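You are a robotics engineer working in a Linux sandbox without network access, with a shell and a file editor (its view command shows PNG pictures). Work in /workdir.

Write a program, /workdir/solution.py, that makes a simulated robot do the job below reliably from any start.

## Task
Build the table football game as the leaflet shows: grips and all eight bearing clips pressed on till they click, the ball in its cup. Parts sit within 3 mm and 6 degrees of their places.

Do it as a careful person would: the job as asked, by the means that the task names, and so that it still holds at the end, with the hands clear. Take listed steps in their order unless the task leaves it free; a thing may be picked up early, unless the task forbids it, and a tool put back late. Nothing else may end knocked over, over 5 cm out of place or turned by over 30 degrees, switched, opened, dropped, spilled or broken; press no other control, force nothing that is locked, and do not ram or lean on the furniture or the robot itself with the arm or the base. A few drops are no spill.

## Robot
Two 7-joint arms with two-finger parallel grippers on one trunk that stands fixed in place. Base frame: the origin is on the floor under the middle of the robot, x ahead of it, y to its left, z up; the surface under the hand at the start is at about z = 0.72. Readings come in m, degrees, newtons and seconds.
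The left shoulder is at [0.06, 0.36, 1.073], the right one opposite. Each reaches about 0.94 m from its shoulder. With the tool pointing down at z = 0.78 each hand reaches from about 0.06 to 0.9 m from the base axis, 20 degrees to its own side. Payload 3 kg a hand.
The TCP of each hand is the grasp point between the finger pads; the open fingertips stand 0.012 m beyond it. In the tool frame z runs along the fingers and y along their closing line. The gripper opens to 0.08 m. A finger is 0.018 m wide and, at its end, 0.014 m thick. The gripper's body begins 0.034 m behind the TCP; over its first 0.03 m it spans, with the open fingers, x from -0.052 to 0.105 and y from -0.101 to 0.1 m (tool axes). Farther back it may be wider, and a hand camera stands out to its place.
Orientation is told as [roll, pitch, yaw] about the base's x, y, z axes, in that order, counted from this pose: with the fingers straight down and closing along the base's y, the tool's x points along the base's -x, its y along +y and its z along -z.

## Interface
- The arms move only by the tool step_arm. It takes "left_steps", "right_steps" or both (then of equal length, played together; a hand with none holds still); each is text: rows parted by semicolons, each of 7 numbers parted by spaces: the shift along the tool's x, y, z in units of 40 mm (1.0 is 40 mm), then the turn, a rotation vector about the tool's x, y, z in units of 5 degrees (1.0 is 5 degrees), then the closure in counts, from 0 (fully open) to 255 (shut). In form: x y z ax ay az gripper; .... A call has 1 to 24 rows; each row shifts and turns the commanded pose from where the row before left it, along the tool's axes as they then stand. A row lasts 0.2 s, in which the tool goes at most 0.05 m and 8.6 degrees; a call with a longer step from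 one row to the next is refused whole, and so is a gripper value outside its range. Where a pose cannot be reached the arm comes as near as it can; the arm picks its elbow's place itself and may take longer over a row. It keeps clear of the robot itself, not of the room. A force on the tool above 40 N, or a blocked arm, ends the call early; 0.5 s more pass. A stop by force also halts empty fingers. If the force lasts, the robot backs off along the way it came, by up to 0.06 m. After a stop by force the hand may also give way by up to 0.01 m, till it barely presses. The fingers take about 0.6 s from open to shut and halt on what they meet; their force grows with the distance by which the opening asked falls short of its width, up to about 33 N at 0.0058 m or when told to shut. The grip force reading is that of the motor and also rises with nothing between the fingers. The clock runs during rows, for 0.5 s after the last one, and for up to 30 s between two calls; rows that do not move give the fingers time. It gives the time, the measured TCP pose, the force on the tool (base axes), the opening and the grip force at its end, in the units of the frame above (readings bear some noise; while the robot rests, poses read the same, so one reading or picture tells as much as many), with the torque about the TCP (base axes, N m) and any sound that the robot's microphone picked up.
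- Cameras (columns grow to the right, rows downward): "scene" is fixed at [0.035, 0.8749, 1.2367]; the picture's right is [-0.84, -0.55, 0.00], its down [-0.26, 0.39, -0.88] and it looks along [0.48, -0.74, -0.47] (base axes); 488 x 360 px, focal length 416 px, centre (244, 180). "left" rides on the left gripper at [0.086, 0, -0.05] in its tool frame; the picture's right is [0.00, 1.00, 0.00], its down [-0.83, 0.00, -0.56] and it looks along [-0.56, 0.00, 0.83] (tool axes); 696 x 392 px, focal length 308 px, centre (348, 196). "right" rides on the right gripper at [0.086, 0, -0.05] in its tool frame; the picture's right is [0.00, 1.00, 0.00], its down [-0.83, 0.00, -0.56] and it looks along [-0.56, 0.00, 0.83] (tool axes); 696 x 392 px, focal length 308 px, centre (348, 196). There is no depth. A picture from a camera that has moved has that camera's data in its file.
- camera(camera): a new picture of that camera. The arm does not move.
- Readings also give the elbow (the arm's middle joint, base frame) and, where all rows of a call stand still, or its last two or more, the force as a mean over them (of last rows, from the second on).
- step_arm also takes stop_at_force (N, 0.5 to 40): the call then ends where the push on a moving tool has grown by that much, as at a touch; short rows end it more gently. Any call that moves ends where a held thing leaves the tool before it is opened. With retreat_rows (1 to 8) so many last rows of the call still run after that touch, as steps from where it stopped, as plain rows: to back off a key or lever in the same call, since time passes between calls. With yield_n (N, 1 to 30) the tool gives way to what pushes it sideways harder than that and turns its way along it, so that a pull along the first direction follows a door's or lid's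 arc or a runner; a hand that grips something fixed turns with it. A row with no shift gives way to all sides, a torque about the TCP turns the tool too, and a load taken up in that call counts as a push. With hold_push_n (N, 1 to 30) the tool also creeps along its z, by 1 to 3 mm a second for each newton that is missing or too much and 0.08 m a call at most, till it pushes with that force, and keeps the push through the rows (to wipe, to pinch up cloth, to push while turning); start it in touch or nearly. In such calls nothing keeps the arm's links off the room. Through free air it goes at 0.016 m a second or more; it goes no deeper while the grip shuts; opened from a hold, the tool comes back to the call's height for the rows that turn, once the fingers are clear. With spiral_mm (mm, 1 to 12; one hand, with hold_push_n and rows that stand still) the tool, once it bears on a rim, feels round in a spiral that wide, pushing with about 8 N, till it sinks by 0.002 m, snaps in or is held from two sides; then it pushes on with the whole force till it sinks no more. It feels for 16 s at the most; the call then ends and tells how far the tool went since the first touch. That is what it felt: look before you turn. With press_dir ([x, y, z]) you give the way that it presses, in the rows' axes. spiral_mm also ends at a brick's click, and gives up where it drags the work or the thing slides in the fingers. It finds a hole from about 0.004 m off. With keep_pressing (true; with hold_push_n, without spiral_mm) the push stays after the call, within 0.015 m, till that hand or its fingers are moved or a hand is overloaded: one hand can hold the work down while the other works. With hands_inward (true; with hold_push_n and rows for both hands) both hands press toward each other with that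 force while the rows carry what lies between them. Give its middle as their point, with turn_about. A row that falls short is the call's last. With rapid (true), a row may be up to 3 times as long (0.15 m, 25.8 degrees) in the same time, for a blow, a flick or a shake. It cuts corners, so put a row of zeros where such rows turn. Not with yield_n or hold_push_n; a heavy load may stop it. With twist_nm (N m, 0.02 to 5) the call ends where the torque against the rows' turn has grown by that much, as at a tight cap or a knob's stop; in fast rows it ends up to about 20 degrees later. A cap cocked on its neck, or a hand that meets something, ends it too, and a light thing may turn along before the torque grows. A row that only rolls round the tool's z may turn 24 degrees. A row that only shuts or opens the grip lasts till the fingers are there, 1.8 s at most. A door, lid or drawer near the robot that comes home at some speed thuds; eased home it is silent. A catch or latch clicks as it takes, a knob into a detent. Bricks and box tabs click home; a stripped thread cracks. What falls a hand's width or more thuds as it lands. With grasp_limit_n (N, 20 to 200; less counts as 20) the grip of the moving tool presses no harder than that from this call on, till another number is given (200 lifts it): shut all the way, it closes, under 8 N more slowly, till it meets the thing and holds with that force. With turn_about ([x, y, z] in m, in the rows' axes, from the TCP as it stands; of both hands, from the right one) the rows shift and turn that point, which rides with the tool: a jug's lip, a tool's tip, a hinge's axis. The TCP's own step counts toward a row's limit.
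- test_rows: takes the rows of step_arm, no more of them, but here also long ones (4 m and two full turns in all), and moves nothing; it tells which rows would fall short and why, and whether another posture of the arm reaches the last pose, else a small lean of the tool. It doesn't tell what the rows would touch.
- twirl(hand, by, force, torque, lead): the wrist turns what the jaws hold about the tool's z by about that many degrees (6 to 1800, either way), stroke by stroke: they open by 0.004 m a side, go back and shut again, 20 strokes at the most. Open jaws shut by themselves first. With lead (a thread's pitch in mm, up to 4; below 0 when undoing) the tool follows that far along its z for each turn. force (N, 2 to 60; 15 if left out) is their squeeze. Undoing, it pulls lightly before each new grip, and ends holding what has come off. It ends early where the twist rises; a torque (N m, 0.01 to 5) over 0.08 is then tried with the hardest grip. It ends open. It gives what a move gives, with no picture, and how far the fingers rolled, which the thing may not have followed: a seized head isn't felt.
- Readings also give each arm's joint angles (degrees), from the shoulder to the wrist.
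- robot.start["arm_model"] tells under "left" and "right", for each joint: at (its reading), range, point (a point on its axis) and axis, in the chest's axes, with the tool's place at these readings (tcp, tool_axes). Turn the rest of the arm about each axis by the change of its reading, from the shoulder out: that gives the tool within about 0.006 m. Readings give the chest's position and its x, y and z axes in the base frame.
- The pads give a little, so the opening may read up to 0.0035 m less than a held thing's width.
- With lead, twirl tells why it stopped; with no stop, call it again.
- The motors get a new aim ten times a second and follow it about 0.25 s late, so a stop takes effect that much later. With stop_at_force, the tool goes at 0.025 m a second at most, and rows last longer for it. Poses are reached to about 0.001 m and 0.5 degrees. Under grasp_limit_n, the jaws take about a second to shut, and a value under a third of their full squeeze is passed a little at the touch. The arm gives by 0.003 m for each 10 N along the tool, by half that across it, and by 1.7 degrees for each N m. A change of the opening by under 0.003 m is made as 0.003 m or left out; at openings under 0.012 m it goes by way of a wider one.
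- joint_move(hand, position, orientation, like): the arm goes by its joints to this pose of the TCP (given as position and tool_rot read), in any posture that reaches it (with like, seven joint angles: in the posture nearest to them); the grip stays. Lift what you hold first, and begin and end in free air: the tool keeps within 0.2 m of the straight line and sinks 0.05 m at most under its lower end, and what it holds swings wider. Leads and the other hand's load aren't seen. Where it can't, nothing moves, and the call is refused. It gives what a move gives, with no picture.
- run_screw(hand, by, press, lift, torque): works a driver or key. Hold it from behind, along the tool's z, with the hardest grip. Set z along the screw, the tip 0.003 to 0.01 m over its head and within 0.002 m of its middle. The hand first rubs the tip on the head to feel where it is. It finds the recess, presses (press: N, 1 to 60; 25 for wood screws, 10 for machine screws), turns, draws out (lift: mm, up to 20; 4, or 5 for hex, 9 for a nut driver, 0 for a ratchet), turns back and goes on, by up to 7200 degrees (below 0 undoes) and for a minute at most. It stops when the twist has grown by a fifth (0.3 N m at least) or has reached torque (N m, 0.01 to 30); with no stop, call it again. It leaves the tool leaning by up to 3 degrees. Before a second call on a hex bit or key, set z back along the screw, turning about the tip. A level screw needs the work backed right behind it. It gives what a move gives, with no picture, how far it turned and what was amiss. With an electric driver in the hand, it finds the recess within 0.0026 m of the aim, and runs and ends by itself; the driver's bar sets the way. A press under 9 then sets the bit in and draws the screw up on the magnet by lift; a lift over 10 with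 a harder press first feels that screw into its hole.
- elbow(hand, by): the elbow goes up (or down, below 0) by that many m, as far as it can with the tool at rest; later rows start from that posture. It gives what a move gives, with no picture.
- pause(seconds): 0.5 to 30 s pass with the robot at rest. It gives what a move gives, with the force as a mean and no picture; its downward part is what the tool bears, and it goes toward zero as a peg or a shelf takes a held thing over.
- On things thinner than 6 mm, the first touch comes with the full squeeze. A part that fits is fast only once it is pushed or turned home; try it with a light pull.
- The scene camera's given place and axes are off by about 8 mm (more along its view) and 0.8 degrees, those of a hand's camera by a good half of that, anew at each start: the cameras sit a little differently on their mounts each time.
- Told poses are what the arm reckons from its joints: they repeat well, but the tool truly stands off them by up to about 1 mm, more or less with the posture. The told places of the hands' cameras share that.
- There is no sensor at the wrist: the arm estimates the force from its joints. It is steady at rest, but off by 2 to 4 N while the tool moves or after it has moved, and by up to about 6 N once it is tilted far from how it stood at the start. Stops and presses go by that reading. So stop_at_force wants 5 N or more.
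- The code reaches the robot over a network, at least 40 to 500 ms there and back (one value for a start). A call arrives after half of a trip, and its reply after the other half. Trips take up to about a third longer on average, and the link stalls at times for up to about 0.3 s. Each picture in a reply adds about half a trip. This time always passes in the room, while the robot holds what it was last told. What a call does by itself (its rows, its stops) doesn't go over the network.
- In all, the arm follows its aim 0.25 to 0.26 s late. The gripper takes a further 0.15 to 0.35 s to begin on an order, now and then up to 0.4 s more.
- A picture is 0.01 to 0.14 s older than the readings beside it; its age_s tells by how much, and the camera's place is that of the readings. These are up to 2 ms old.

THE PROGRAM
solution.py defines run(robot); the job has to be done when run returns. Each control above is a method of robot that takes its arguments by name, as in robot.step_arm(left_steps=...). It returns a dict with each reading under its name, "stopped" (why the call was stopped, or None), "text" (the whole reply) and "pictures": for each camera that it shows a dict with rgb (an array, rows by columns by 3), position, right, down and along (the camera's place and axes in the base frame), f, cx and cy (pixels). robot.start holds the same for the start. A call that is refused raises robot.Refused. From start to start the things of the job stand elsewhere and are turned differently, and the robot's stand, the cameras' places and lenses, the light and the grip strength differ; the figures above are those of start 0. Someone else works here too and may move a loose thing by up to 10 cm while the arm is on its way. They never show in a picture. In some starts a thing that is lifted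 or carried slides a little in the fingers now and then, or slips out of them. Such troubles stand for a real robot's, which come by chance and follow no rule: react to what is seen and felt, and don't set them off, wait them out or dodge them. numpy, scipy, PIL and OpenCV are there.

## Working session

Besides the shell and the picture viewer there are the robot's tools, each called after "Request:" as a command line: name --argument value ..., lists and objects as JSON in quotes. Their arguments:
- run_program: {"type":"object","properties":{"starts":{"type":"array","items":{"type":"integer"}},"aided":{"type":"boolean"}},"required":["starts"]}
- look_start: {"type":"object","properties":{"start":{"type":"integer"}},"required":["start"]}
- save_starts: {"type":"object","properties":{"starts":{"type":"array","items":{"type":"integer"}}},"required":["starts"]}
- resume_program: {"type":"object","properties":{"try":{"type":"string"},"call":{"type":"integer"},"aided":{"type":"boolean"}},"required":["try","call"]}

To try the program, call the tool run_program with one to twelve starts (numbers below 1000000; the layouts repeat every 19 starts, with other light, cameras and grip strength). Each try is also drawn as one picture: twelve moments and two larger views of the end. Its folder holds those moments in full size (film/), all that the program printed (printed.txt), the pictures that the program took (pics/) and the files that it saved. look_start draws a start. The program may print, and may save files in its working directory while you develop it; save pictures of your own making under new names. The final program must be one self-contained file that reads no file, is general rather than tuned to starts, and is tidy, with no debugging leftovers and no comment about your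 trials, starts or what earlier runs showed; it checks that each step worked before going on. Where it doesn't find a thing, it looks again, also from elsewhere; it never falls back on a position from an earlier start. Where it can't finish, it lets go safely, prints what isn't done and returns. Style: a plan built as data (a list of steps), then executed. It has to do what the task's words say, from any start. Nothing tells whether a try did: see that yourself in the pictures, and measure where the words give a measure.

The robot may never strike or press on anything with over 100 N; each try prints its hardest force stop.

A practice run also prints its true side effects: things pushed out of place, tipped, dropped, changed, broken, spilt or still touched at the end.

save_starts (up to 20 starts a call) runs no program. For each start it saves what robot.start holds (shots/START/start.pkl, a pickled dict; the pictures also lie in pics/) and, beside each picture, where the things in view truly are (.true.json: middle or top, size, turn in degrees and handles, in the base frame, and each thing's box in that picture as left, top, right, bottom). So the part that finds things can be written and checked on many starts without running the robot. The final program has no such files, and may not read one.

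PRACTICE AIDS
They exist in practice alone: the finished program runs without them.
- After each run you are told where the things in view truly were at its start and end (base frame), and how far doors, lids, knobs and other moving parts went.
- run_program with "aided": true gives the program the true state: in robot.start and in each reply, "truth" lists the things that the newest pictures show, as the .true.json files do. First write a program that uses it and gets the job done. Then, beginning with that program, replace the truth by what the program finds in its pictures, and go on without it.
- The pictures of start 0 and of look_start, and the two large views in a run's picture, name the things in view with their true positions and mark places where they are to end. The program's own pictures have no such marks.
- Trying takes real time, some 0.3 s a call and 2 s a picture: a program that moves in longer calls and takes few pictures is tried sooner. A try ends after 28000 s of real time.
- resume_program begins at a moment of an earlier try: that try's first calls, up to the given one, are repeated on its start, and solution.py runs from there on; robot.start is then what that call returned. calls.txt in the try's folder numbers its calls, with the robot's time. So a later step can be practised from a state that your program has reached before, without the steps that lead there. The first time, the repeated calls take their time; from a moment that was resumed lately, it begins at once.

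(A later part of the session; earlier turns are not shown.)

View /workdir/tmp/a.png

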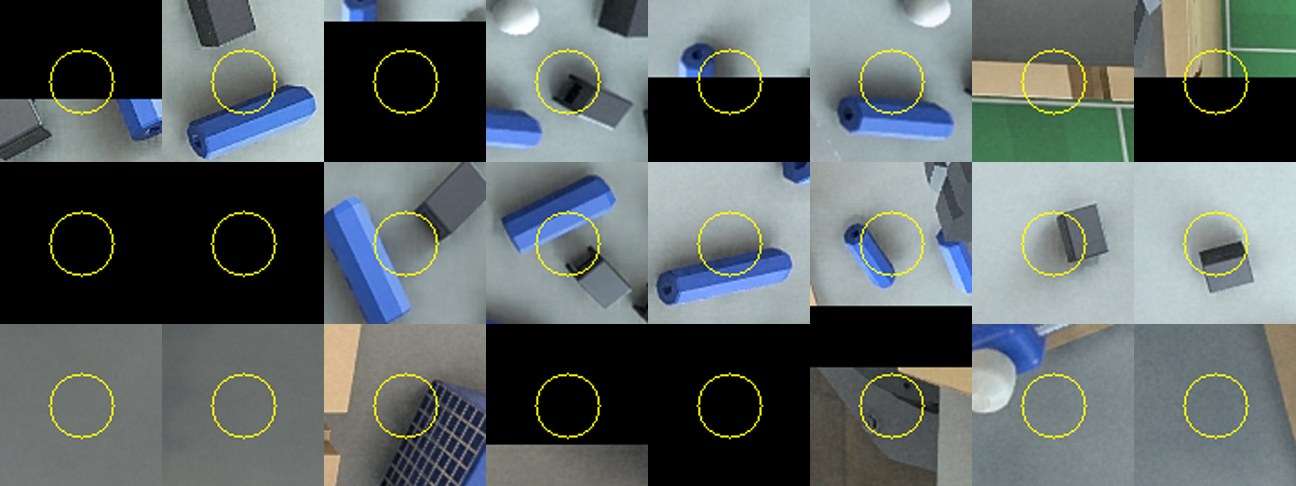

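```bash
cd /workdir/dev; wc -l parts/*.py; cat parts/a_geometry.py parts/b_models.py
```

```text
    94 parts/a_geometry.py
   209 parts/b_models.py
   275 parts/c_vision.py
   259 parts/d_find.py
   243 parts/e_arm.py
   138 parts/f_grasps.py
   294 parts/g_shop.py
   224 parts/h_handling.py
   256 parts/i_builder.py
    44 parts/j_plan.py
    14 parts/z_debug.py
  2050 total
"""Builds the table football game in the leaflet's order: goals, rods, bearing clips, grips, ball.

Every part is a small solid model that is fitted to the hand cameras' pictures. The same models
make a height map against which grasps and paths are checked. Lengths in the models are in mm,
all others in m; poses are 4 x 4 matrices in the base frame unless said otherwise.
"""
from dataclasses import dataclass
from functools import cache, cached_property
from itertools import product

import cv2
import numpy as np
from scipy.optimize import least_squares
from scipy.spatial.transform import Rotation

MM, DEG = 1e-3, np.pi / 180
TABLE = 0.72
SIDES = {"left": 1, "right": -1}


class Trouble(Exception):
    """An action did not work; the step may be tried again."""


class Refusal(Trouble):
    """The robot has refused a call; nothing has moved."""


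# ---------------------------------------------------------------- poses

def pose(position=(0, 0, 0), rotation=np.eye(3)):
    T = np.eye(4)
    T[:3, :3], T[:3, 3] = rotation, position
    return T


def shift(x=0.0, y=0.0, z=0.0):
    return pose((x, y, z))


def raised(T, by):
    return shift(z=by) @ T


def turn(axes, *degrees):
    angles = degrees if len(degrees) > 1 else degrees[0]
    return pose(rotation=Rotation.from_euler(axes, angles, degrees=True).as_matrix())


def inv(T):
    return pose(-T[:3, :3].T @ T[:3, 3], T[:3, :3].T)


def at(T, points):
    return np.asarray(points, float) @ T[:3, :3].T + T[:3, 3]


def nudge(six):
    """The pose of a shift and a rotation vector."""
    return pose(six[:3], Rotation.from_rotvec(six[3:]).as_matrix())


def twist(T):
    return np.r_[T[:3, 3], Rotation.from_matrix(T[:3, :3]).as_rotvec()]


def gap(A, B):
    """Distance (m) and angle (degrees) between two poses."""
    six = twist(inv(A) @ B)
    return np.linalg.norm(six[:3]), np.linalg.norm(six[3:]) / DEG


def heading(T):
    return np.arctan2(T[1, 0] - T[0, 1], T[0, 0] + T[1, 1]) / DEG


def levelled(T):
    """A pose as if it stood flat on the table."""
    return shift(*T[:2, 3], TABLE) @ turn("z", heading(T))


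def about(point, R):
    """The turn R about a point."""
    return pose(point) @ R @ pose(-np.asarray(point))


DOWN = turn("y", 180)
RESTS = [np.eye(4), turn("x", 90), turn("x", -90), turn("y", 90), turn("y", -90), turn("x", 180)]


def tool(position, yaw=0.0, pitch=0.0):
    return pose(position) @ turn("z", yaw) @ turn("y", pitch) @ DOWN


# ---------------------------------------------------------------- solid models

# The edges of what is "shiny" (steel, goal posts) are not used for fitting.
PAINTS = {"table": (125, 130, 128), "wood": (185, 150, 100), "green": (35, 105, 45), "red": (170, 35, 42),
          "blue": (40, 72, 160), "black": (40, 40, 43), "white": (215, 215, 212), "shiny": (170, 172, 176)}
PAINT = {name: number for number, name in enumerate(PAINTS)}
RGB = np.array(list(PAINTS.values()), float)


class Solid:
    """The convex body between two like polygons."""

    def __init__(self, first, second, paint):
        a, b = np.array(first, float) * MM, np.array(second, float) * MM
        a_next, b_next, n = np.roll(a, -1, 0), np.roll(b, -1, 0), len(a)
        self.paint = PAINT[paint]
        self.points = np.vstack([a, b])
        self.middle = self.points.mean(0)
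        self.radius = np.linalg.norm(self.points - self.middle, axis=1).max()
        lids = [np.cross(p[1] - p[0], p[2] - p[0]) for p in (a, b)]
        normals, on_face = np.vstack([np.cross(a_next - a, b - a), *lids]), np.vstack([a, a[0], b[0]])
        outward = np.sign(((on_face - self.middle) * normals).sum(1))
        self.normals = normals * (outward / np.linalg.norm(normals, axis=1))[:, None]
        self.offsets = (self.normals * on_face).sum(1)
        self.edges = np.vstack([np.stack(ends, 1) for ends in ((a, a_next), (b, b_next), (a, b))])
        k = np.arange(n)
        self.edge_faces = np.c_[np.tile(k, 3), np.r_[np.full(n, n), np.full(n, n + 1), (k - 1) % n]]


class Shape:
    """Solids, a floor whose own edges are not to be seen, and white lines on that floor."""

    def __init__(self, solids, floor=(), lines=(), middle=None):
        lines = np.array(lines, float).reshape(-1, 2, 3) * MM
        aside = np.cross([0, 0, 1], np.diff(lines, axis=1))
        aside *= 1.1 * MM / np.linalg.norm(aside, axis=2, keepdims=True)
        borders = np.vstack([lines + aside, (lines - aside)[:, ::-1]])
        self.solids = [*solids, *floor]
        self.points = np.vstack([s.points for s in solids])
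        self.middle = (self.points.min(0) + self.points.max(0)) / 2 if middle is None else middle
        self.edges = np.vstack([s.edges for s in solids] + [borders])
        self.edge_normals = np.vstack([s.normals[s.edge_faces] for s in solids]
                                      + [np.tile([0, 0, 1.0], (len(borders), 2, 1))])
        self.is_line = np.arange(len(self.edges)) >= len(self.edges) - len(borders)

    def resting(self, R, place, level=TABLE):
        """The pose at which it is turned by R, has its middle over a place and its lowest point on a level."""
        x, y, _ = at(R, self.middle)
        return shift(place[0] - x, place[1] - y, level - at(R, self.points)[:, 2].min()) @ R


def rectangle(x0, x1, y0, y1, z):
    return [(x0, y0, z), (x1, y0, z), (x1, y1, z), (x0, y1, z)]


def box(x0, x1, y0, y1, z0, z1, paint):
    return Solid(rectangle(x0, x1, y0, y1, z0), rectangle(x0, x1, y0, y1, z1), paint)


def drum(axis, start, end, radius, paint, centre=(0, 0), sides=16, end_radius=None):
    """A prism or cone along an axis (0, 1 or 2); the radius is that across its flats."""
    angles = (np.arange(sides) + 0.5) * 2 * np.pi / sides
    unit = np.c_[np.cos(angles), np.sin(angles)] / np.cos(np.pi / sides) ** (1 if sides <= 8 else 0.5)
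    return Solid(np.insert(centre + radius * unit, axis, start, axis=1),
                 np.insert(centre + (end_radius or radius) * unit, axis, end, axis=1), paint)


SLOTS = {("keeper", "red"): -100, ("striker", "blue"): -34, ("striker", "red"): 34, ("keeper", "blue"): 100}
MEN = {"keeper": (0,), "striker": (-33, 33)}
WALL, WALL_TOP, ROD_LEVEL, CAP_END, BARE_END = 91, 77.6, 61.5, -123, 149


def frame_model():
    """x runs to the blue end, y to the wall with the cup, z up from the table."""
    solids = [box(-173, 173, -97, 97, 0, 12.7, "wood"), drum(2, WALL_TOP, 86, 12.4, "black", (0, WALL), 20)]
    floor = [box(-135.3, 135.3, -85, 85, 12.7, 15.7, "green")]
    angles = np.linspace(0, 2 * np.pi, 41)
    circle = 28.2 * np.c_[np.cos(angles), np.sin(angles)]
    lines = [((0, -80.9), (0, 80.9)), *zip(circle[:-1], circle[1:])]
    for y in (-1, 1):
        solids.append(box(-147, 147, y * 85.03, y * 97.03, 12.7, 58.5, "wood"))
        for half, low, high in ((3.64, 58.5, 66.7), (7.17, 66.7, WALL_TOP)):
            cuts = [-147, *(slot + k * half for slot in SLOTS.values() for k in (-1, 1)), 147]
            solids += [box(a, b, y * 85.03, y * 97.03, low, high, "wood") for a, b in zip(cuts[::2], cuts[1::2])]
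        lines.append(((-132.9, y * 80.9), (132.9, y * 80.9)))
    for x, team in ((-1, "red"), (1, "blue")):
        solids.append(box(x * 169.6, x * 173, -29.8, 29.8, 12.7, 20.4, team))
        floor.append(box(x * 91, x * 131.8, -45.8, 45.8, 15.7, 15.72, team))
        lines.append(((x * 89.9, -46.9), (x * 89.9, 46.9)))
        for y in (-1, 1):
            solids += [box(x * 135.3, x * 147, y * 29.8, y * 85, 12.7, 65.4, team),
                       box(x * 147, x * 173, y * 29.8, y * 33.5, 12.7, 20.4, team)]
            lines += [((x * 89.9, y * 46.9), (x * 132.9, y * 46.9)), ((x * 132.9, y * 50), (x * 132.9, y * 80.9))]
    return Shape(solids, floor, [[(*end, 15.75) for end in line] for line in lines])


RACK_SLOTS = np.array([shift(x * MM, 0, 55.1 * MM) for x in (-30, 30)])


def rack_model():
    return Shape([box(-50, 50, -100, 100, 0, 4.3, "wood"),
                  *(box(-50, 50, y * 83.4, y * 93, 4.3, 52, "wood") for y in (-1, 1)),
                  *(box(a, b, y * 83.4, y * 93, 52, 59, "wood")
                    for y in (-1, 1) for a, b in ((-50, -33.6), (-26.4, 26.4), (33.6, 50)))])


def rod_model(men, team):
    """y runs along the axis to the bare end, z to the men's heads."""
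    solids = [drum(1, CAP_END + 6.7, BARE_END, 3, "shiny", sides=12), drum(1, CAP_END, CAP_END + 6.7, 5, "black"),
              *(drum(1, y - 5, y + 5, 6.8, "black") for y in (-58.2, 58.2))]
    for y in men:
        solids += [box(-5.4, 5.4, y - 8.6, y + 8.6, -12, 9.5, team), box(-2.4, 2.4, y - 3.8, y + 3.8, -35.3, -21.6, team),
                   box(-4.3, 4.3, y - 6.3, y + 6.3, -21.6, -12, "white"), box(-3.4, 3.4, y - 6.2, y + 6.2, -43, -35.3, "black"),
                   drum(2, 9.5, 16.5, 5.3, "white", (0, y), 10), drum(2, 16.5, 20, 5.3, "white", (0, y), 10, 2)]
    return Shape(solids, middle=np.zeros(3))


def goal_model(team):
    """The mouth faces +x."""
    return Shape([box(-16.5, 12.7, -28.8, 28.8, 44, 47.6, team), box(-16.5, -13.7, -26.1, 26.1, 0, 44, team),
                  *(box(-16.5, 12.7, y * 26.1, y * 28.8, 0, 44, team) for y in (-1, 1)),
                  *(box(12.7, 16.5, y * 25, y * 28.8, 0, 44, "shiny") for y in (-1, 1)),
                  box(12.7, 16.5, -28.8, 28.8, 44, 47.6, "shiny")])


def clip_model():
    """x runs along the wall that it straddles."""
    return Shape([box(-13, 13, -9.4, 9.4, 11, 17, "black"), box(-6.75, 6.75, -6.2, 6.2, 0, 11, "black"),
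                  Solid(rectangle(-13, 13, -9.4, 9.4, 17), rectangle(-12, 12, -8.4, 8.4, 18), "black"),
                  *(box(-13, 13, y * 6.6, y * 9.4, 0, 11, "black") for y in (-1, 1))])


def grip_model(team):
    """The bore opens toward -y."""
    return Shape([drum(1, -28, 24, 10, team, sides=8), drum(1, 24, 28, 10, team, sides=8, end_radius=8)])


def ball_model():
    angles = np.radians(np.linspace(-80, 80, 9))
    heights, radii = 10.05 * np.sin(angles), 10.05 * np.cos(angles)
    return Shape([drum(2, heights[k], heights[k + 1], radii[k], "white", end_radius=radii[k + 1]) for k in range(8)])


def leaflet_model():
    """A board that leans back from its lower edge, in strips for the height map."""
    return Shape([Solid(rectangle(0.5 * w, 0.5 * w + 20, -213, 213, 0), rectangle(0.5 * w, 0.5 * w + 20, -213, 213, 0.866 * w + 9), "white")
                  for w in range(0, 307, 10)])


@cache
def model(kind, team=""):
    if kind in MEN:
        return rod_model(MEN[kind], team)
    if kind == "ring":
        return Shape([drum(2, 0, 8.4, 12.4, "black", sides=20)])
    if team:
        return {"goal": goal_model, "grip": grip_model}[kind](team)
    return {"frame": frame_model, "rack": rack_model, "clip": clip_model, "ball": ball_model,
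            "leaflet": leaflet_model}[kind]()


def fingers_model(opening):
    """A generous hull of the fingers, in the tool frame."""
    inner = opening / MM / 2
    return Shape([Solid(rectangle(-10, 10, y * inner, y * (inner + 17), 13),
                        rectangle(-14, 14, y * inner, y * (inner + 36), -40), "black") for y in (-1, 1)])


@dataclass(eq=False)
class Thing:
    """score tells how well it fits the pictures, lead how strongly they speak against its being turned end for end."""
    kind: str
    team: str
    T: np.ndarray
    score: float = 0.0
    lead: float = 0.0

    @property
    def name(self):
        return self.kind, self.team

    @property
    def shape(self):
        return model(self.kind, self.team)

    @property
    def middle(self):
        return at(self.T, self.shape.middle)

    @property
    def rest(self):
        """The index in RESTS of the side that it lies on."""
        return int(np.argmax([rest[2, :3] @ self.T[2, :3] for rest in RESTS]))

    @property
    def upright(self):
        """Whether it lies the way up in which it is built in."""
        return self.T[2, 2] > 0.8

    def flat(self):
        """Its pose if it lay flat on the table."""
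        rest = RESTS[self.rest]
        return self.shape.resting(turn("z", heading(self.T @ inv(rest))) @ rest, self.middle)


def scene_of(things):
    return [(thing.shape, thing.T) for thing in things]
```

```bash
cd /workdir/dev; cat parts/c_vision.py
```

```text
# ---------------------------------------------------------------- pictures

def ramp(values, low, high):
    return np.clip((values - low) / (high - low), 0, 1)


def cast(scene, eye, rays):
    """Depth, paint and normal where each ray first meets the scene, a list of (shape, pose)."""
    depth, paint, normal = np.full(len(rays), np.inf), np.zeros(len(rays), int), np.zeros((len(rays), 3))
    length = np.linalg.norm(rays, axis=1)
    for shape, T in scene:
        origin, ways = at(inv(T), eye), rays @ T[:3, :3]
        for solid in shape.solids:
            to_middle = solid.middle - origin
            near = np.flatnonzero(to_middle @ to_middle - (ways @ to_middle / length) ** 2 < solid.radius ** 2)
            if not len(near):
                continue
            slope = ways[near] @ solid.normals.T
            meets = (solid.offsets - solid.normals @ origin) / np.where(np.abs(slope) < 1e-12, 1e-12, slope)
            entries = np.where(slope < 0, meets, -np.inf)
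            entry = entries.max(1)
            hit = (entry > 0) & (entry < np.where(slope >= 0, meets, np.inf).min(1)) & (entry < depth[near])
            depth[near[hit]], paint[near[hit]] = entry[hit], solid.paint
            normal[near[hit]] = solid.normals[entries[hit].argmax(1)] @ T[:3, :3].T
    return depth, paint, normal


@dataclass
class Outline:
    """Points of a model's visible edges: in the model, in the picture, and how the picture agrees."""
    points: np.ndarray
    pixels: np.ndarray
    normals: np.ndarray
    paints: np.ndarray
    offsets: np.ndarray = None
    strength: np.ndarray = None


class View:
    """One picture of a hand camera."""

    def __init__(self, picture, mount_error, hand):
        self.image = picture["rgb"].astype(np.float32)
        self.size = np.array(self.image.shape[1::-1])
        self.f, self.centre = picture["f"], np.array([picture["cx"], picture["cy"]]) - 0.5
        axes = Rotation.from_matrix(np.c_[picture["right"], picture["down"], picture["along"]])
        self.told = pose(picture["position"], axes.as_matrix())
        self.T = self.told @ mount_error
        self.hand = hand

    @property
    def eye(self):
        return self.T[:3, 3]

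    def project(self, points):
        seen = at(inv(self.T), points)
        return self.centre + self.f * seen[..., :2] / np.maximum(seen[..., 2:], 0.01), seen[..., 2]

    def rays(self, pixels):
        flat = (np.reshape(pixels, (-1, 2)) - self.centre) / self.f
        return np.c_[flat, np.ones(len(flat))] @ self.T[:3, :3].T

    def on_level(self, pixels, z):
        rays = self.rays(pixels)
        return self.eye + rays * ((z - self.eye[2]) / np.minimum(rays[:, 2], -1e-3))[:, None]

    def inside(self, pixels, margin=3):
        return ((pixels > margin) & (pixels < self.size - 1 - margin)).all(-1)

    def sample(self, pixels):
        pixels = pixels.astype(np.float32)
        return cv2.remap(self.image, pixels[..., 0], pixels[..., 1], cv2.INTER_LINEAR, borderMode=cv2.BORDER_REPLICATE)

    def paint(self, canvas, scene, corner=(0, 0), scale=1):
        """Draws the scene's paint numbers, far solids first."""
        solids = [(solid, T) for shape, T in scene for solid in shape.solids]
        solids.sort(key=lambda item: at(item[1], item[0].middle)[2])
        for solid, T in solids:
            pixels, depth = self.project(at(T, solid.points))
            if depth.max() > 0.01:
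                hull = cv2.convexHull(np.round(16 * (pixels - corner) / scale).astype(np.int32))
                cv2.fillConvexPoly(canvas, hull, solid.paint, shift=4)
        return canvas

    def painted(self, scene):
        return self.paint(np.zeros(self.size[::-1], np.uint8), scene)

    def covered(self, scene):
        return self.painted(scene) > 0

    @cached_property
    def colours(self):
        """For each paint, how much every pixel looks like it (0 to 1)."""
        logs = np.log(cv2.GaussianBlur(self.image, (0, 0), 0.8) + 8)
        warm, cold, light = logs[..., 0] - logs[..., 1], logs[..., 2] - logs[..., 1], logs.mean(2)
        plain = (np.abs(warm) < 0.3) & (np.abs(cold) < 0.18) & (light > np.median(light) - 0.3)
        warm, cold = warm - np.median(warm[plain]), cold - np.median(cold[plain])
        maps = {"red": ramp(warm + 0.7 * np.minimum(cold, 0), 0.25, 0.5), "blue": ramp(cold, 0.18, 0.36),
                "green": ramp(np.minimum(-warm, -cold), 0.12, 0.32)}
        maps["wood"] = ramp(warm - cold, 0.2, 0.36) * ramp(warm, 0, 0.08) * (1 - maps["red"])
        grey = 1 - np.maximum.reduce(list(maps.values()))
        level = np.median(light[plain])
        maps["vivid"] = (1 - grey) * (logs.max(2) > level)
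        small = cv2.resize((45 * np.where(grey > 0.5, light, level)).astype(np.uint8), None, fx=0.25, fy=0.25)
        width = int(np.clip(0.011 * self.f / (self.eye[2] - TABLE), 5, 30))
        ground = cv2.resize(cv2.medianBlur(small, 2 * width + 1), tuple(self.size)) / np.float32(45)
        maps["black"] = grey * ramp(ground - light, 0.12, 0.36)
        maps["white"] = grey * ramp(light - ground, 0.04, 0.2)
        return maps

    @cached_property
    def slopes(self):
        """Which way the picture changes at each pixel; about of unit length on a sharp edge."""
        light = cv2.GaussianBlur(np.log(self.image + 8).mean(2), (0, 0), 0.8)
        slopes = np.dstack([cv2.Sobel(light, -1, *order) / 8 for order in ((1, 0), (0, 1))])
        return slopes / (cv2.dilate(np.linalg.norm(slopes, axis=2), np.ones((3, 3))) + 0.025)[..., None]

    def outline(self, shape, T, others, spacing=3.0, creases=False):
        """The colour borders and painted lines that this view should show of a shape."""
        facing = np.einsum("ekj,ej->ek", shape.edge_normals, at(inv(T), self.eye) - shape.edges[:, 0]) > 0
        sharp = (shape.edge_normals[:, 0] * shape.edge_normals[:, 1]).sum(1) < 0.9
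        ends, depth = self.project(at(T, shape.edges))
        spans = shape.edges[:, 1] - shape.edges[:, 0]
        length = np.minimum(np.linalg.norm(spans, axis=1) * self.f / np.maximum(depth.mean(1), 0.06),
                            np.linalg.norm(ends[:, 1] - ends[:, 0], axis=1))
        shown = facing.any(1) & (sharp | ~facing.all(1) | shape.is_line) & (depth.max(1) > 0.03) & (length > 1)
        counts = np.where(shown, np.maximum(1, length // spacing), 0).astype(int)
        edge = np.repeat(np.arange(len(counts)), counts)
        share = (np.arange(len(edge)) - np.repeat(np.cumsum(counts) - counts, counts) + 0.5) / counts[edge]
        points = shape.edges[edge, 0] + spans[edge] * share[:, None]
        pixels, depth = self.project(at(T, points))
        keep = (depth > 0.03) & self.inside(pixels)
        edge, points, pixels, depth = edge[keep], points[keep], pixels[keep], depth[keep]
        along = self.project(at(T, points + 1e-3 * spans[edge]))[0] - pixels
        normals = along[:, ::-1] * [-1, 1] / (np.linalg.norm(along, axis=1, keepdims=True) + 1e-12)

        def beside(scene, *steps):
            hits = cast(scene, self.eye, self.rays(np.vstack([pixels + step * normals for step in steps])))
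            return [values.reshape(len(steps), len(pixels), *values.shape[1:]) for values in hits]

        others = [*others, *self.hand]
        met, paints, faces = beside([(shape, T), *others], 0, -1.3, 1.3)
        visible = (met[0] > depth - 0.6 * MM) & (beside(others, -3, 3)[0].min(0) > depth - 3 * MM)
        border = (paints[1] != paints[2]) & (paints[1:] != PAINT["shiny"]).all(0)
        crease = creases & (paints[1] == paints[2]) & ((faces[1] * faces[2]).sum(1) < 0.75)
        use = visible & (border | crease | shape.is_line[edge])
        paints[1:, shape.is_line[edge]] = [[PAINT["green"]], [PAINT["white"]]]
        return Outline(points[use], pixels[use], normals[use], paints[1:, use].T)

    def search(self, outline, reach):
        """Finds, across each outline point, the nearest edge with the right change of colour."""
        outline.offsets, outline.strength = np.zeros((2, len(outline.points)))
        if not len(outline.points):
            return outline
        steps = np.arange(-np.ceil(reach) - 4, np.ceil(reach) + 4.01, 0.5)
        grid = outline.pixels[:, None] + steps[:, None] * outline.normals[:, None]
        along = (outline.normals[:, ::-1] * [1, -1])[:, None]
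        profile = cv2.GaussianBlur(sum(self.sample(grid + k * along) for k in (-1, 0, 1)) / 3, (5, 1), 1.0)
        change = profile[:, 4:] - profile[:, :-4]
        wanted = RGB[outline.paints[:, 1]] - RGB[outline.paints[:, 0]]
        wanted -= 0.75 * wanted.mean(1, keepdims=True) * (np.ptp(wanted, axis=1) > 40)[:, None]
        size = np.linalg.norm(wanted, axis=1, keepdims=True)
        score = np.where(size > 1, np.einsum("nsc,nc->ns", change, wanted / (size + 1e-9)), np.linalg.norm(change, axis=2))
        # What stands out of its surroundings is a real edge; a shadow's soft border does not.
        crisp = score[:, 5:-5] - np.maximum(score[:, 10:] + score[:, :-10], 0) / 2
        steps, before, here, after = steps[7:-7], score[:, 4:-6], score[:, 5:-5], score[:, 6:-4]
        peak = (here >= before) & (here > after) & (np.abs(steps) <= reach)
        best = np.arange(len(here)), np.where(peak, crisp / (1 + (steps / reach) ** 2), -1e9).argmax(1)
        bend = np.minimum(before[best] - 2 * here[best] + after[best], -1e-6)
        outline.offsets = steps[best[1]] + np.clip(0.25 * (before[best] - after[best]) / bend, -0.5, 0.5)
        outline.strength = np.where(peak[best], crisp[best], 0)
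        return outline


def spread(xy=0.0, z=0.0, tilt=0.0, yaw=0.0):
    """How far (mm, degrees) a pose may be off along and about the base's axes."""
    return np.array([xy * MM, xy * MM, z * MM, tilt * DEG, tilt * DEG, yaw * DEG]) + 1e-6


@dataclass
class Fit:
    T: np.ndarray
    score: float
    count: int
    information: np.ndarray


def fit(views, shape, T, freedom, reaches=(6, 4, 2.5, 2), others=(), pivot=None, creases=False):
    """Moves a shape till its outline lies on the pictures' edges; the score is the share that does.

    freedom holds the likely sizes of the shifts along and the turns about the pivot's axes.
    """
    pivot = pose(T[:3, 3]) if pivot is None else pivot
    local, six = inv(pivot) @ T, np.zeros(6)

    def observe(view, placed, reach):
        found = view.search(view.outline(shape, placed @ local, others, creases=creases), reach)
        points = at(local, found.points)
        seen = at(inv(view.T) @ placed, points)
        slope = np.c_[found.normals, -(found.normals * seen[:, :2]).sum(1) / seen[:, 2]] * view.f / seen[:, 2:]
        slope = slope @ view.T[:3, :3].T
        J = np.c_[slope @ pivot[:3, :3], np.cross(points, slope @ placed[:3, :3])]
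        return J, found.offsets, ramp(found.strength, 4, 10), np.maximum(0, 0.5 * MM * view.f / seen[:, 2] - 0.4)

    for reach in reaches:
        J, offsets, trust, rounding = map(np.concatenate, zip(*(observe(view, pivot @ nudge(six), reach) for view in views)))
        step = np.zeros(6)
        for scale in (reach / 2, reach / 3, reach / 4, reach / 5, reach / 5):
            weights = trust / (1 + ((offsets - J @ step) / scale) ** 2)
            information = J.T @ (J * weights[:, None])
            step = np.linalg.solve(information + np.diag(freedom ** -2.0), J.T @ (weights * offsets) - six / freedom ** 2)
        six += step
    agrees = trust * (1 - ramp(np.abs(offsets - J @ step) - rounding, 0.5, 1.3))
    return Fit(pivot @ nudge(six) @ local, agrees.sum() / (len(agrees) + 2), len(agrees), information)


def scan(view, maps, shape, guesses, reach, grain):
    """Slides each guessed pose over the colour maps by up to reach, in steps of grain (m); gives (score, pose), best first."""
    results = []
    for T in guesses:
        middle = at(T, shape.middle)
        pixel, depth = view.project(middle)
        pixels = np.clip(view.project(at(T, shape.points))[0], -200, view.size + 200)
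        scale = max(1, int(grain * view.f / depth))
        corner, slack = np.floor(pixels.min(0)) - 4 * scale, int(reach * view.f / depth / scale) + 1
        size = (np.ptp(pixels, axis=0) / scale).astype(int) + 10
        stencil = view.paint(np.zeros(size[::-1], np.uint8), [(shape, T)], corner, scale)
        window = np.c_[scale * np.eye(2), corner - slack * scale]
        total = 0
        for name, colour in maps.items():
            inner = (stencil == PAINT[name]).astype(np.float32)
            rim = cv2.dilate(inner, np.ones((5, 5))) - inner
            patch = cv2.warpAffine(colour, window, tuple(size + 2 * slack), flags=cv2.INTER_LINEAR | cv2.WARP_INVERSE_MAP)
            total += cv2.matchTemplate(patch, inner / (inner.sum() + 1) - rim / (rim.sum() + 1), cv2.TM_CCORR) / len(maps)
        if len(shape.solids) < 8:
            edges = view.outline(shape, T, [], max(2, np.ptp(pixels, axis=0).max() / 16), creases=True)
            steps = np.mgrid[-slack:slack + 1, -slack:slack + 1].reshape(2, -1).T[:, ::-1] * scale
            if len(edges.points):
                there = (edges.pixels + steps[:, None]).astype(np.float32)
                slopes = cv2.remap(view.slopes, there, None, cv2.INTER_LINEAR)
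                total = 0.5 * total + (np.einsum("snk,nk->sn", slopes, edges.normals) ** 2).mean(1).reshape(total.shape)
        _, score, _, place = cv2.minMaxLoc(total)
        moved = view.on_level(pixel + (np.array(place) - slack) * scale, middle[2])[0]
        results.append((score, pose(moved - middle) @ T))
    return sorted(results, key=lambda result: -result[0])


def likeness(view, shape, T, others):
    """How many more of a shape's pixels have their colour than lack it."""
    pixels = view.project(at(T, shape.points))[0]
    low, high = np.clip([pixels.min(0), pixels.max(0) + 1], 0, view.size - 1).astype(int)
    grid = np.mgrid[low[0]:high[0], low[1]:high[1]].reshape(2, -1).T
    depth, paints, _ = cast([(shape, T)], view.eye, view.rays(grid))
    paints[depth > cast([*others, *view.hand], view.eye, view.rays(grid))[0]] = PAINT["table"]
    return sum((2 * view.colours[name][tuple(grid[paints == PAINT[name]].T[::-1])] - 1).sum()
               for name in ("red", "blue", "black"))


def bore_evidence(view, T, others):
    """Above 0 where the end of a grip that the view shows agrees with the bore being at -y."""
    end = np.sign(at(inv(T), view.eye)[1])
    face = T @ shift(y=end * 28 * MM)
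    eye = at(inv(face), view.eye)
    distance = np.linalg.norm(eye)
    area = end * eye[1] / distance * (view.f * 3.4 * MM / distance) ** 2
    spots = np.array([(x, 0, z) for x, z in product(np.linspace(-6, 6, 13), repeat=2) if np.hypot(x, z) < 6.6]) * MM
    pixels, depth = view.project(at(face, spots))
    if area < 2 or not view.inside(pixels).all() or (cast([*others, *view.hand], view.eye, view.rays(pixels))[0] < depth).any():
        return 0.0
    light = np.log(view.sample(pixels[None])[0].max(1) + 8)
    middle = np.linalg.norm(spots, axis=1) < 3.1 * MM
    dip = np.percentile(light[~middle], 40) - np.percentile(light[middle], 20)
    return -end * np.clip(dip - 0.12, -0.1, 0.2) * 10 * area
```

```bash
cd /workdir/dev; cat parts/d_find.py
```

```text
# ---------------------------------------------------------------- finding things

FLAT = spread(xy=8, yaw=20)

# Per paint: the kinds that a blob of it may be, the blob's area in mm^2, and the maps that the scan uses.
BLOBS = [("wood", ["rack"], 3000, 40000),
         ("red", ["goal", "grip"], 400, 9000), ("blue", ["goal", "grip"], 400, 9000),
         ("black", ["clip", "ring"], 150, 3500), ("white", ["ball"], 100, 900)]
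YAWS = {"frame": range(0, 360, 6), "rack": range(0, 180, 6), "ring": [0], "ball": [0], **dict.fromkeys(MEN, range(0, 180, 10))}
TWO_WAYS = {"goal", "grip", *MEN}


def blobs(view, colour, least, most, bridge=5):
    """Middle pixel and radius (m) of the patches of a colour map."""
    mask = cv2.morphologyEx((colour > 0.5).astype(np.uint8), cv2.MORPH_OPEN, np.ones((3, 3)))
    count, _, stats, middles = cv2.connectedComponentsWithStats(cv2.morphologyEx(mask, cv2.MORPH_CLOSE, np.ones((bridge, bridge))))
    for middle, area in zip(middles[1:], stats[1:, cv2.CC_STAT_AREA]):
        depth = view.project(view.on_level(middle, TABLE + 0.015)[0])[1]
        area *= (depth / view.f / MM) ** 2
        if depth < 0.65 and least < area < most:
            yield middle, np.sqrt(area / np.pi) * MM


def best_guesses(view, maps, pixel, radius, kind, team, rests=RESTS[:1], height=0.0):
    """The three poses of one kind of thing that cover a blob best, if any does; its middle is at least at a height."""
    shape, guesses = model(kind, team), []
    for rest, yaw in product(rests, YAWS.get(kind, range(0, 180, 15))):
        T = shape.resting(turn("z", yaw) @ rest, (0, 0))
        middle = at(T, shape.middle)
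        guesses.append(pose(view.on_level(pixel, max(middle[2], height))[0] - middle) @ T)
    reach, grain = (0.05, 0.002) if kind in MEN else (0.8 * radius, radius / 17)
    ranked = scan(view, maps, shape, guesses, reach, grain)
    ranked = scan(view, maps, shape, [T for _, T in ranked[:4]], reach / 4, grain)
    return [T for score, T in ranked[:3] if score > 0.25]


def find_frame(view, fitted=()):
    """The frame's pose in a picture, or None; fitted holds what is built in, in the frame's axes."""
    free = ~view.covered(view.hand)
    maps = {name: view.colours[name] * free for name in ("green", "red", "blue")}
    results = [fit([view], model("frame"), T, spread(10, 6, 0.6, 8), (16, 12, 8, 5, 3, 2),
                   [(thing.shape, T @ thing.T) for thing in fitted])
               for pixel, radius in blobs(view, maps["green"], 3000, 60000, 15)
               for T in best_guesses(view, maps, pixel, 0.11, "frame", "")[:2]]
    best = max(results, key=lambda result: result.score, default=None)
    if best and best.score > 0.45 and best.count > 200:
        return levelled(best.T)
    return None


def identify(view, maps, pixel, radius, kind, team, others):
    """The best pose of one kind of thing at a blob."""
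    tries = best_guesses(view, maps, pixel, radius, kind, team)
    if kind in TWO_WAYS:
        tries += [T @ turn("z", 180) for T in tries[:1]]
    reaches = (12, 8, 5, 3, 2) if radius > 0.04 else (5, 3, 2)
    results = [fit([view], model(kind, team), T, FLAT, reaches, others) for T in tries]
    return max((Thing(kind, team, result.T, result.score * min(1, result.count / 12)) for result in results),
               key=lambda thing: thing.score, default=Thing(kind, team, np.eye(4)))


def rods_in(rack, views, others):
    """The rods that lie in a rack."""
    for place in rack.T @ RACK_SLOTS:
        view = max(views, key=lambda view: len(view.outline(model("striker", "red"), place, others).points))
        fits = {name: fit([view], model(*name), place, spread(xy=4, z=1, yaw=1), (8, 5, 3, 2), others) for name in SLOTS}
        name = max(fits, key=lambda name: likeness(view, model(*name), fits[name].T, others))
        rod = Thing(*name, fits[name].T)
        if confirm(rod, views, others) > 0.5:
            yield rod


def confirm(thing, views, others):
    """Refines a thing's pose, turns it the right way round and scores it, by the views that show it best."""
    views = [view for view in views if view.inside(view.project(thing.middle)[0], 10)]

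    def fits(T):
        return [fit([view], thing.shape, T, spread(xy=3, yaw=4), (7, 4, 3, 2), others) for view in views]

    def weight(view, result):
        return evidence(view, Thing(thing.kind, thing.team, result.T), others)

    results = fits(thing.T)
    if thing.kind in TWO_WAYS:
        turned = fits(thing.T @ turn("z", 180))
        thing.lead += sum(weight(view, one) - weight(view, other)
                          for view, one, other in zip(views, results, turned) if max(one.score, other.score) > 0.45)
        if thing.lead < 0:
            thing.T, thing.lead, results = thing.T @ turn("z", 180), -thing.lead, turned
    results.sort(key=lambda result: -result.score * result.count ** 0.5)
    results = [result for result in results if result.count > 15][:4]
    if results:
        thing.T, thing.score = results[0].T, np.mean([result.score for result in results])
    return thing.score


def find_things(views, known, wanted, witnesses=()):
    """New things of the wanted kinds; known is the scene so far, witnesses are further views."""
    found = []
    for (paint, kinds, least, most), view in product(BLOBS, views):
        kinds = [kind for kind in kinds if kind in wanted]
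        if not kinds:
            continue
        others = known + scene_of(found)
        free = 1 - cv2.dilate(view.covered(others + view.hand).astype(np.float32), np.ones((5, 5)))
        maps = {paint: view.colours[paint] * free}
        team = paint if paint in ("red", "blue") else ""
        for pixel, radius in blobs(view, maps[paint], least, most):
            options = [identify(view, maps, pixel, radius, kind, team, others) for kind in kinds]
            options = [thing for thing in options if thing.score > 0.3 and not overlaps(thing, found)]
            for thing in options:
                confirm(thing, [*views, *witnesses], others)
            best = max(options, key=lambda thing: thing.score, default=None)
            if best and best.score > 0.5:
                found.append(best)
                if best.kind == "rack":
                    found += rods_in(best, [*views, *witnesses], others + scene_of([best]))
    return found


# For parts that have fallen: the ways to lie that differ in outline, and the turns that leave the outline much alike.
LYING = {"goal": [[RESTS[k]] for k in (0, 1, 3)], "clip": [[RESTS[k]] for k in (0, 3)],
         "grip": [[RESTS[k]] for k in (0, 1)], "ball": [RESTS[:1]],
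         **dict.fromkeys(MEN, [[turn("yx", roll, tilt) for tilt in (0, 14, -14)] for roll in (0, 45, -45, 87, -87)])}
ALIKE = {"goal": [turn(axis, 180) for axis in "xyz"], "clip": [turn("x", angle) for angle in (90, 180, 270)],
         "ball": [], **dict.fromkeys(("grip", *MEN), [turn("z", 180)])}


def free_fit(views, kind, team, T, reaches, others):
    """A fit in all six directions; what then lies about flat on the table is taken to lie just so."""
    thing = Thing(kind, team, T)
    freedom = spread(6, 6, 0, 0) if kind == "ball" else spread(6, 6, 5, 8)
    thing.T = fit(views, thing.shape, T, freedom, reaches, others, pose(thing.middle)).T
    distance, angle = gap(thing.T @ pose(thing.shape.middle), thing.flat() @ pose(thing.shape.middle))
    if kind not in MEN and distance < 0.005 and angle < 10:
        thing.T, freedom = thing.flat(), FLAT
    result = fit(views, thing.shape, thing.T, freedom, (3, 2), others, pose(thing.middle))
    thing.T, thing.score = result.T, result.score * min(1, result.count / 30)
    return thing


def find_fallen(views, known, kind, team):
    """The likeliest part of one kind that lies in any way and maybe on top of something, or None."""
    paint, options = team or {"clip": "black", "ball": "white"}[kind], []
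    least, most = (60, 1500) if kind in MEN else next(sizes for name, _, *sizes in BLOBS if name == paint)
    maps = []
    for view in views:
        painted = view.painted(known)
        taken = {name: np.float32((painted == PAINT[name]) | view.covered(view.hand)) for name in (paint, "black")[:1 + (kind in MEN)]}
        maps.append({name: view.colours[name] * (1 - cv2.dilate(mask, np.ones((7, 7)))) for name, mask in taken.items()})
    heights = TABLE + np.arange(0.005, 0.11, 0.002)
    for view, own in zip(views, maps):
        for pixel, radius in blobs(view, own[paint], least, most):
            ray = np.vstack([view.on_level(pixel, height) for height in heights])
            if any(np.linalg.norm(ray - thing.middle, axis=1).min() < max(radius, 0.05 * (kind in MEN)) and thing.score > 0.7 for thing in options):
                continue
            votes = sum(cv2.remap(cv2.GaussianBlur(other[paint], (0, 0), 0.5 * radius * view.f / view.project(ray[0])[1]),
                                  np.float32(witness.project(ray)[0][None]), None, cv2.INTER_LINEAR)[0]
                        for witness, other in zip(views, maps) if witness is not view)
            if np.max(votes) > 0.2:
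                options += [free_fit(views, kind, team, T, (12, 8, 5, 3), known)
                            for rests, height in product(LYING[kind], (0, heights[votes.argmax()]))
                            for T in best_guesses(view, own, pixel, radius, kind, team, rests, height)[:1]]
    log('fallen options', sorted((round(float(t.score), 2) for t in options), reverse=True)[:8], len(options))  # DBG
    best = max(options, key=lambda thing: thing.score, default=None)
    if not best or best.score < 0.4:
        return None
    options = [best] + [free_fit(views, kind, team, best.T @ about(best.shape.middle, R), (5, 3), known) for R in ALIKE[kind]]
    weights = [sum(evidence(view, thing, known) for view in views) for thing in options]
    log('alike', [(t.rest, round(float(t.score), 2), round(float(w))) for t, w in zip(options, weights)])  # DBG
    best = options[np.argmax(weights)]
    best.lead = max(weights) - sorted([-np.inf, *weights])[-2]
    return best if best.score > 0.5 else None


def evidence(view, thing, others):
    """A measure by which poses of much the same outline can be compared."""
    if thing.kind == "grip":
        return bore_evidence(view, thing.T, others)
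    if thing.kind == "clip":
        result = fit([view], thing.shape, thing.T, spread(xy=1, yaw=1), (3, 2), others, creases=True)
        return result.count * (2 * result.score - 1)
    return likeness(view, thing.shape, thing.T, others)


def find_edge(views, frame):
    """How far ahead the table begins: the line short of the frame across which the pictures change most."""
    xs, ys = np.meshgrid(np.arange(0.1, frame.T[0, 3] - 0.12, 0.002), np.arange(-0.5, 0.5, 0.01), indexing="ij")
    changes = []
    for view in views:
        pixels, depth = view.project(np.stack([xs, ys, 0 * xs + TABLE], -1))
        logs = np.where(((depth > 0.05) & view.inside(pixels))[..., None], np.log(view.sample(pixels) + 8), np.nan)
        changes.append(np.abs(logs[6:] - logs[:-6]).sum(2))
    changes = np.hstack(changes)
    strength = [np.nanmedian(row) if np.isfinite(row).sum() > 30 else 0 for row in changes]
    return xs[3 + np.argmax(strength), 0]


def overlaps(thing, things):
    radius = np.ptp(thing.shape.points, axis=0)[:2].min()
    return any(np.linalg.norm(thing.middle - other.middle) < 0.8 * radius for other in things)


def calibrate(views, T):
    """How a camera sits on its mount, the frame's pose, and the worst misfit, from views of the frame."""
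    x, slack = np.zeros(10), np.diag(spread(xy=0.25, z=0.25, tilt=0.04, yaw=0.04) ** 2)
    prior = np.r_[spread(5, 5, 0.5, 0.5), spread(20, 0.4, 0, 5)[[0, 1, 2, 5]]]

    def frame_pose(x):
        return pose(x[6:9]) @ T @ turn("z", x[9] / DEG)

    def misfits(x):
        for view, result in zip(views, results):
            expected = view.T @ inv(view.told @ nudge(x[:6])) @ frame_pose(x)
            miss = np.r_[expected[:3, 3] - result.T[:3, 3], twist(expected @ inv(result.T))[3:]]
            yield np.linalg.solve(np.linalg.cholesky(np.linalg.inv(result.information + np.eye(6)) + slack), miss)

    for reaches in ((20, 14, 10, 7, 5, 3), (5, 3, 2, 2)):
        for view in views:
            view.T = view.told @ nudge(x[:6])
        results = [fit([view], model("frame"), frame_pose(x), spread(6, 6, 0.6, 1), reaches) for view in views]
        x = least_squares(lambda x: np.concatenate([*misfits(x), x / prior]), x, loss="soft_l1", x_scale=prior).x
    worst = max(np.abs(miss).max() + 10 * (result.score < 0.45) for miss, result in zip(misfits(x), results))
    return nudge(x[:6]), frame_pose(x), worst


# What is printed on the leaflet: the kind of mark, mm up the board, mm across it, and its weight.
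PRINTS = [*(("line", up, np.linspace(-203, 203, 41), 1) for up in (11, 100, 189)),
          *(("line", up, np.linspace(-203, 203, 4), 2) for up in (33, 55, 78, 122, 144, 167)),
          ("green", 56, (3, -135), 40), ("green", 26, (108,), 20), ("green", 135, (135, 8, -134), 20)]


def find_leaflet(views, known):
    """The pose at which the leaflet's grid and its drawn pitches lie best on the pictures."""
    cell, back, reach = 0.004, 16, 64
    xs, ys = np.meshgrid(np.arange(0.55, 1.4, cell), np.arange(-0.5, 0.5, cell), indexing="ij")
    votes = np.zeros((len(PRINTS), *xs.shape))
    for view in views:
        free = cv2.erode(np.float32(~view.covered(known + view.hand)), np.ones((9, 9)))
        light = np.log(cv2.GaussianBlur(view.image.mean(2), (0, 0), 0.7) + 8)
        lines = ramp(cv2.morphologyEx(light, cv2.MORPH_BLACKHAT, np.ones((5, 5))), 0.03, 0.1)
        maps = {name: cv2.GaussianBlur(marks * free, (0, 0), blur) - cv2.GaussianBlur(marks * free, (0, 0), 4 * blur)
                for name, marks, blur in (("line", lines, 1.2), ("green", view.colours["green"], 6))}
        for row, (name, up, _, weight) in zip(votes, PRINTS):
            pixels = view.project(np.stack([xs, ys, 0 * xs + TABLE + 0.866 * up * MM], -1))[0].astype(np.float32)
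            row += weight * cv2.remap(maps[name], pixels, None, cv2.INTER_LINEAR)
    best = Thing("leaflet", "", np.eye(4), -np.inf)
    for yaw in range(-12, 13):
        total = 0
        for row, (_, up, places, _) in zip(votes, PRINTS):
            for across in places:
                i, j = np.round(at(turn("z", yaw), [0.5 * up * MM, across * MM, 0])[:2] / cell).astype(int) + [back, reach]
                total = total + row[i:i + len(xs) - reach - back, j:j + len(xs[0]) - 2 * reach]
        i, j = np.unravel_index(total.argmax(), total.shape)
        if total[i, j] > best.score:
            best.T, best.score = shift(xs[i + back, 0], ys[0, j + reach], TABLE) @ turn("z", yaw), total[i, j]
    return best
```

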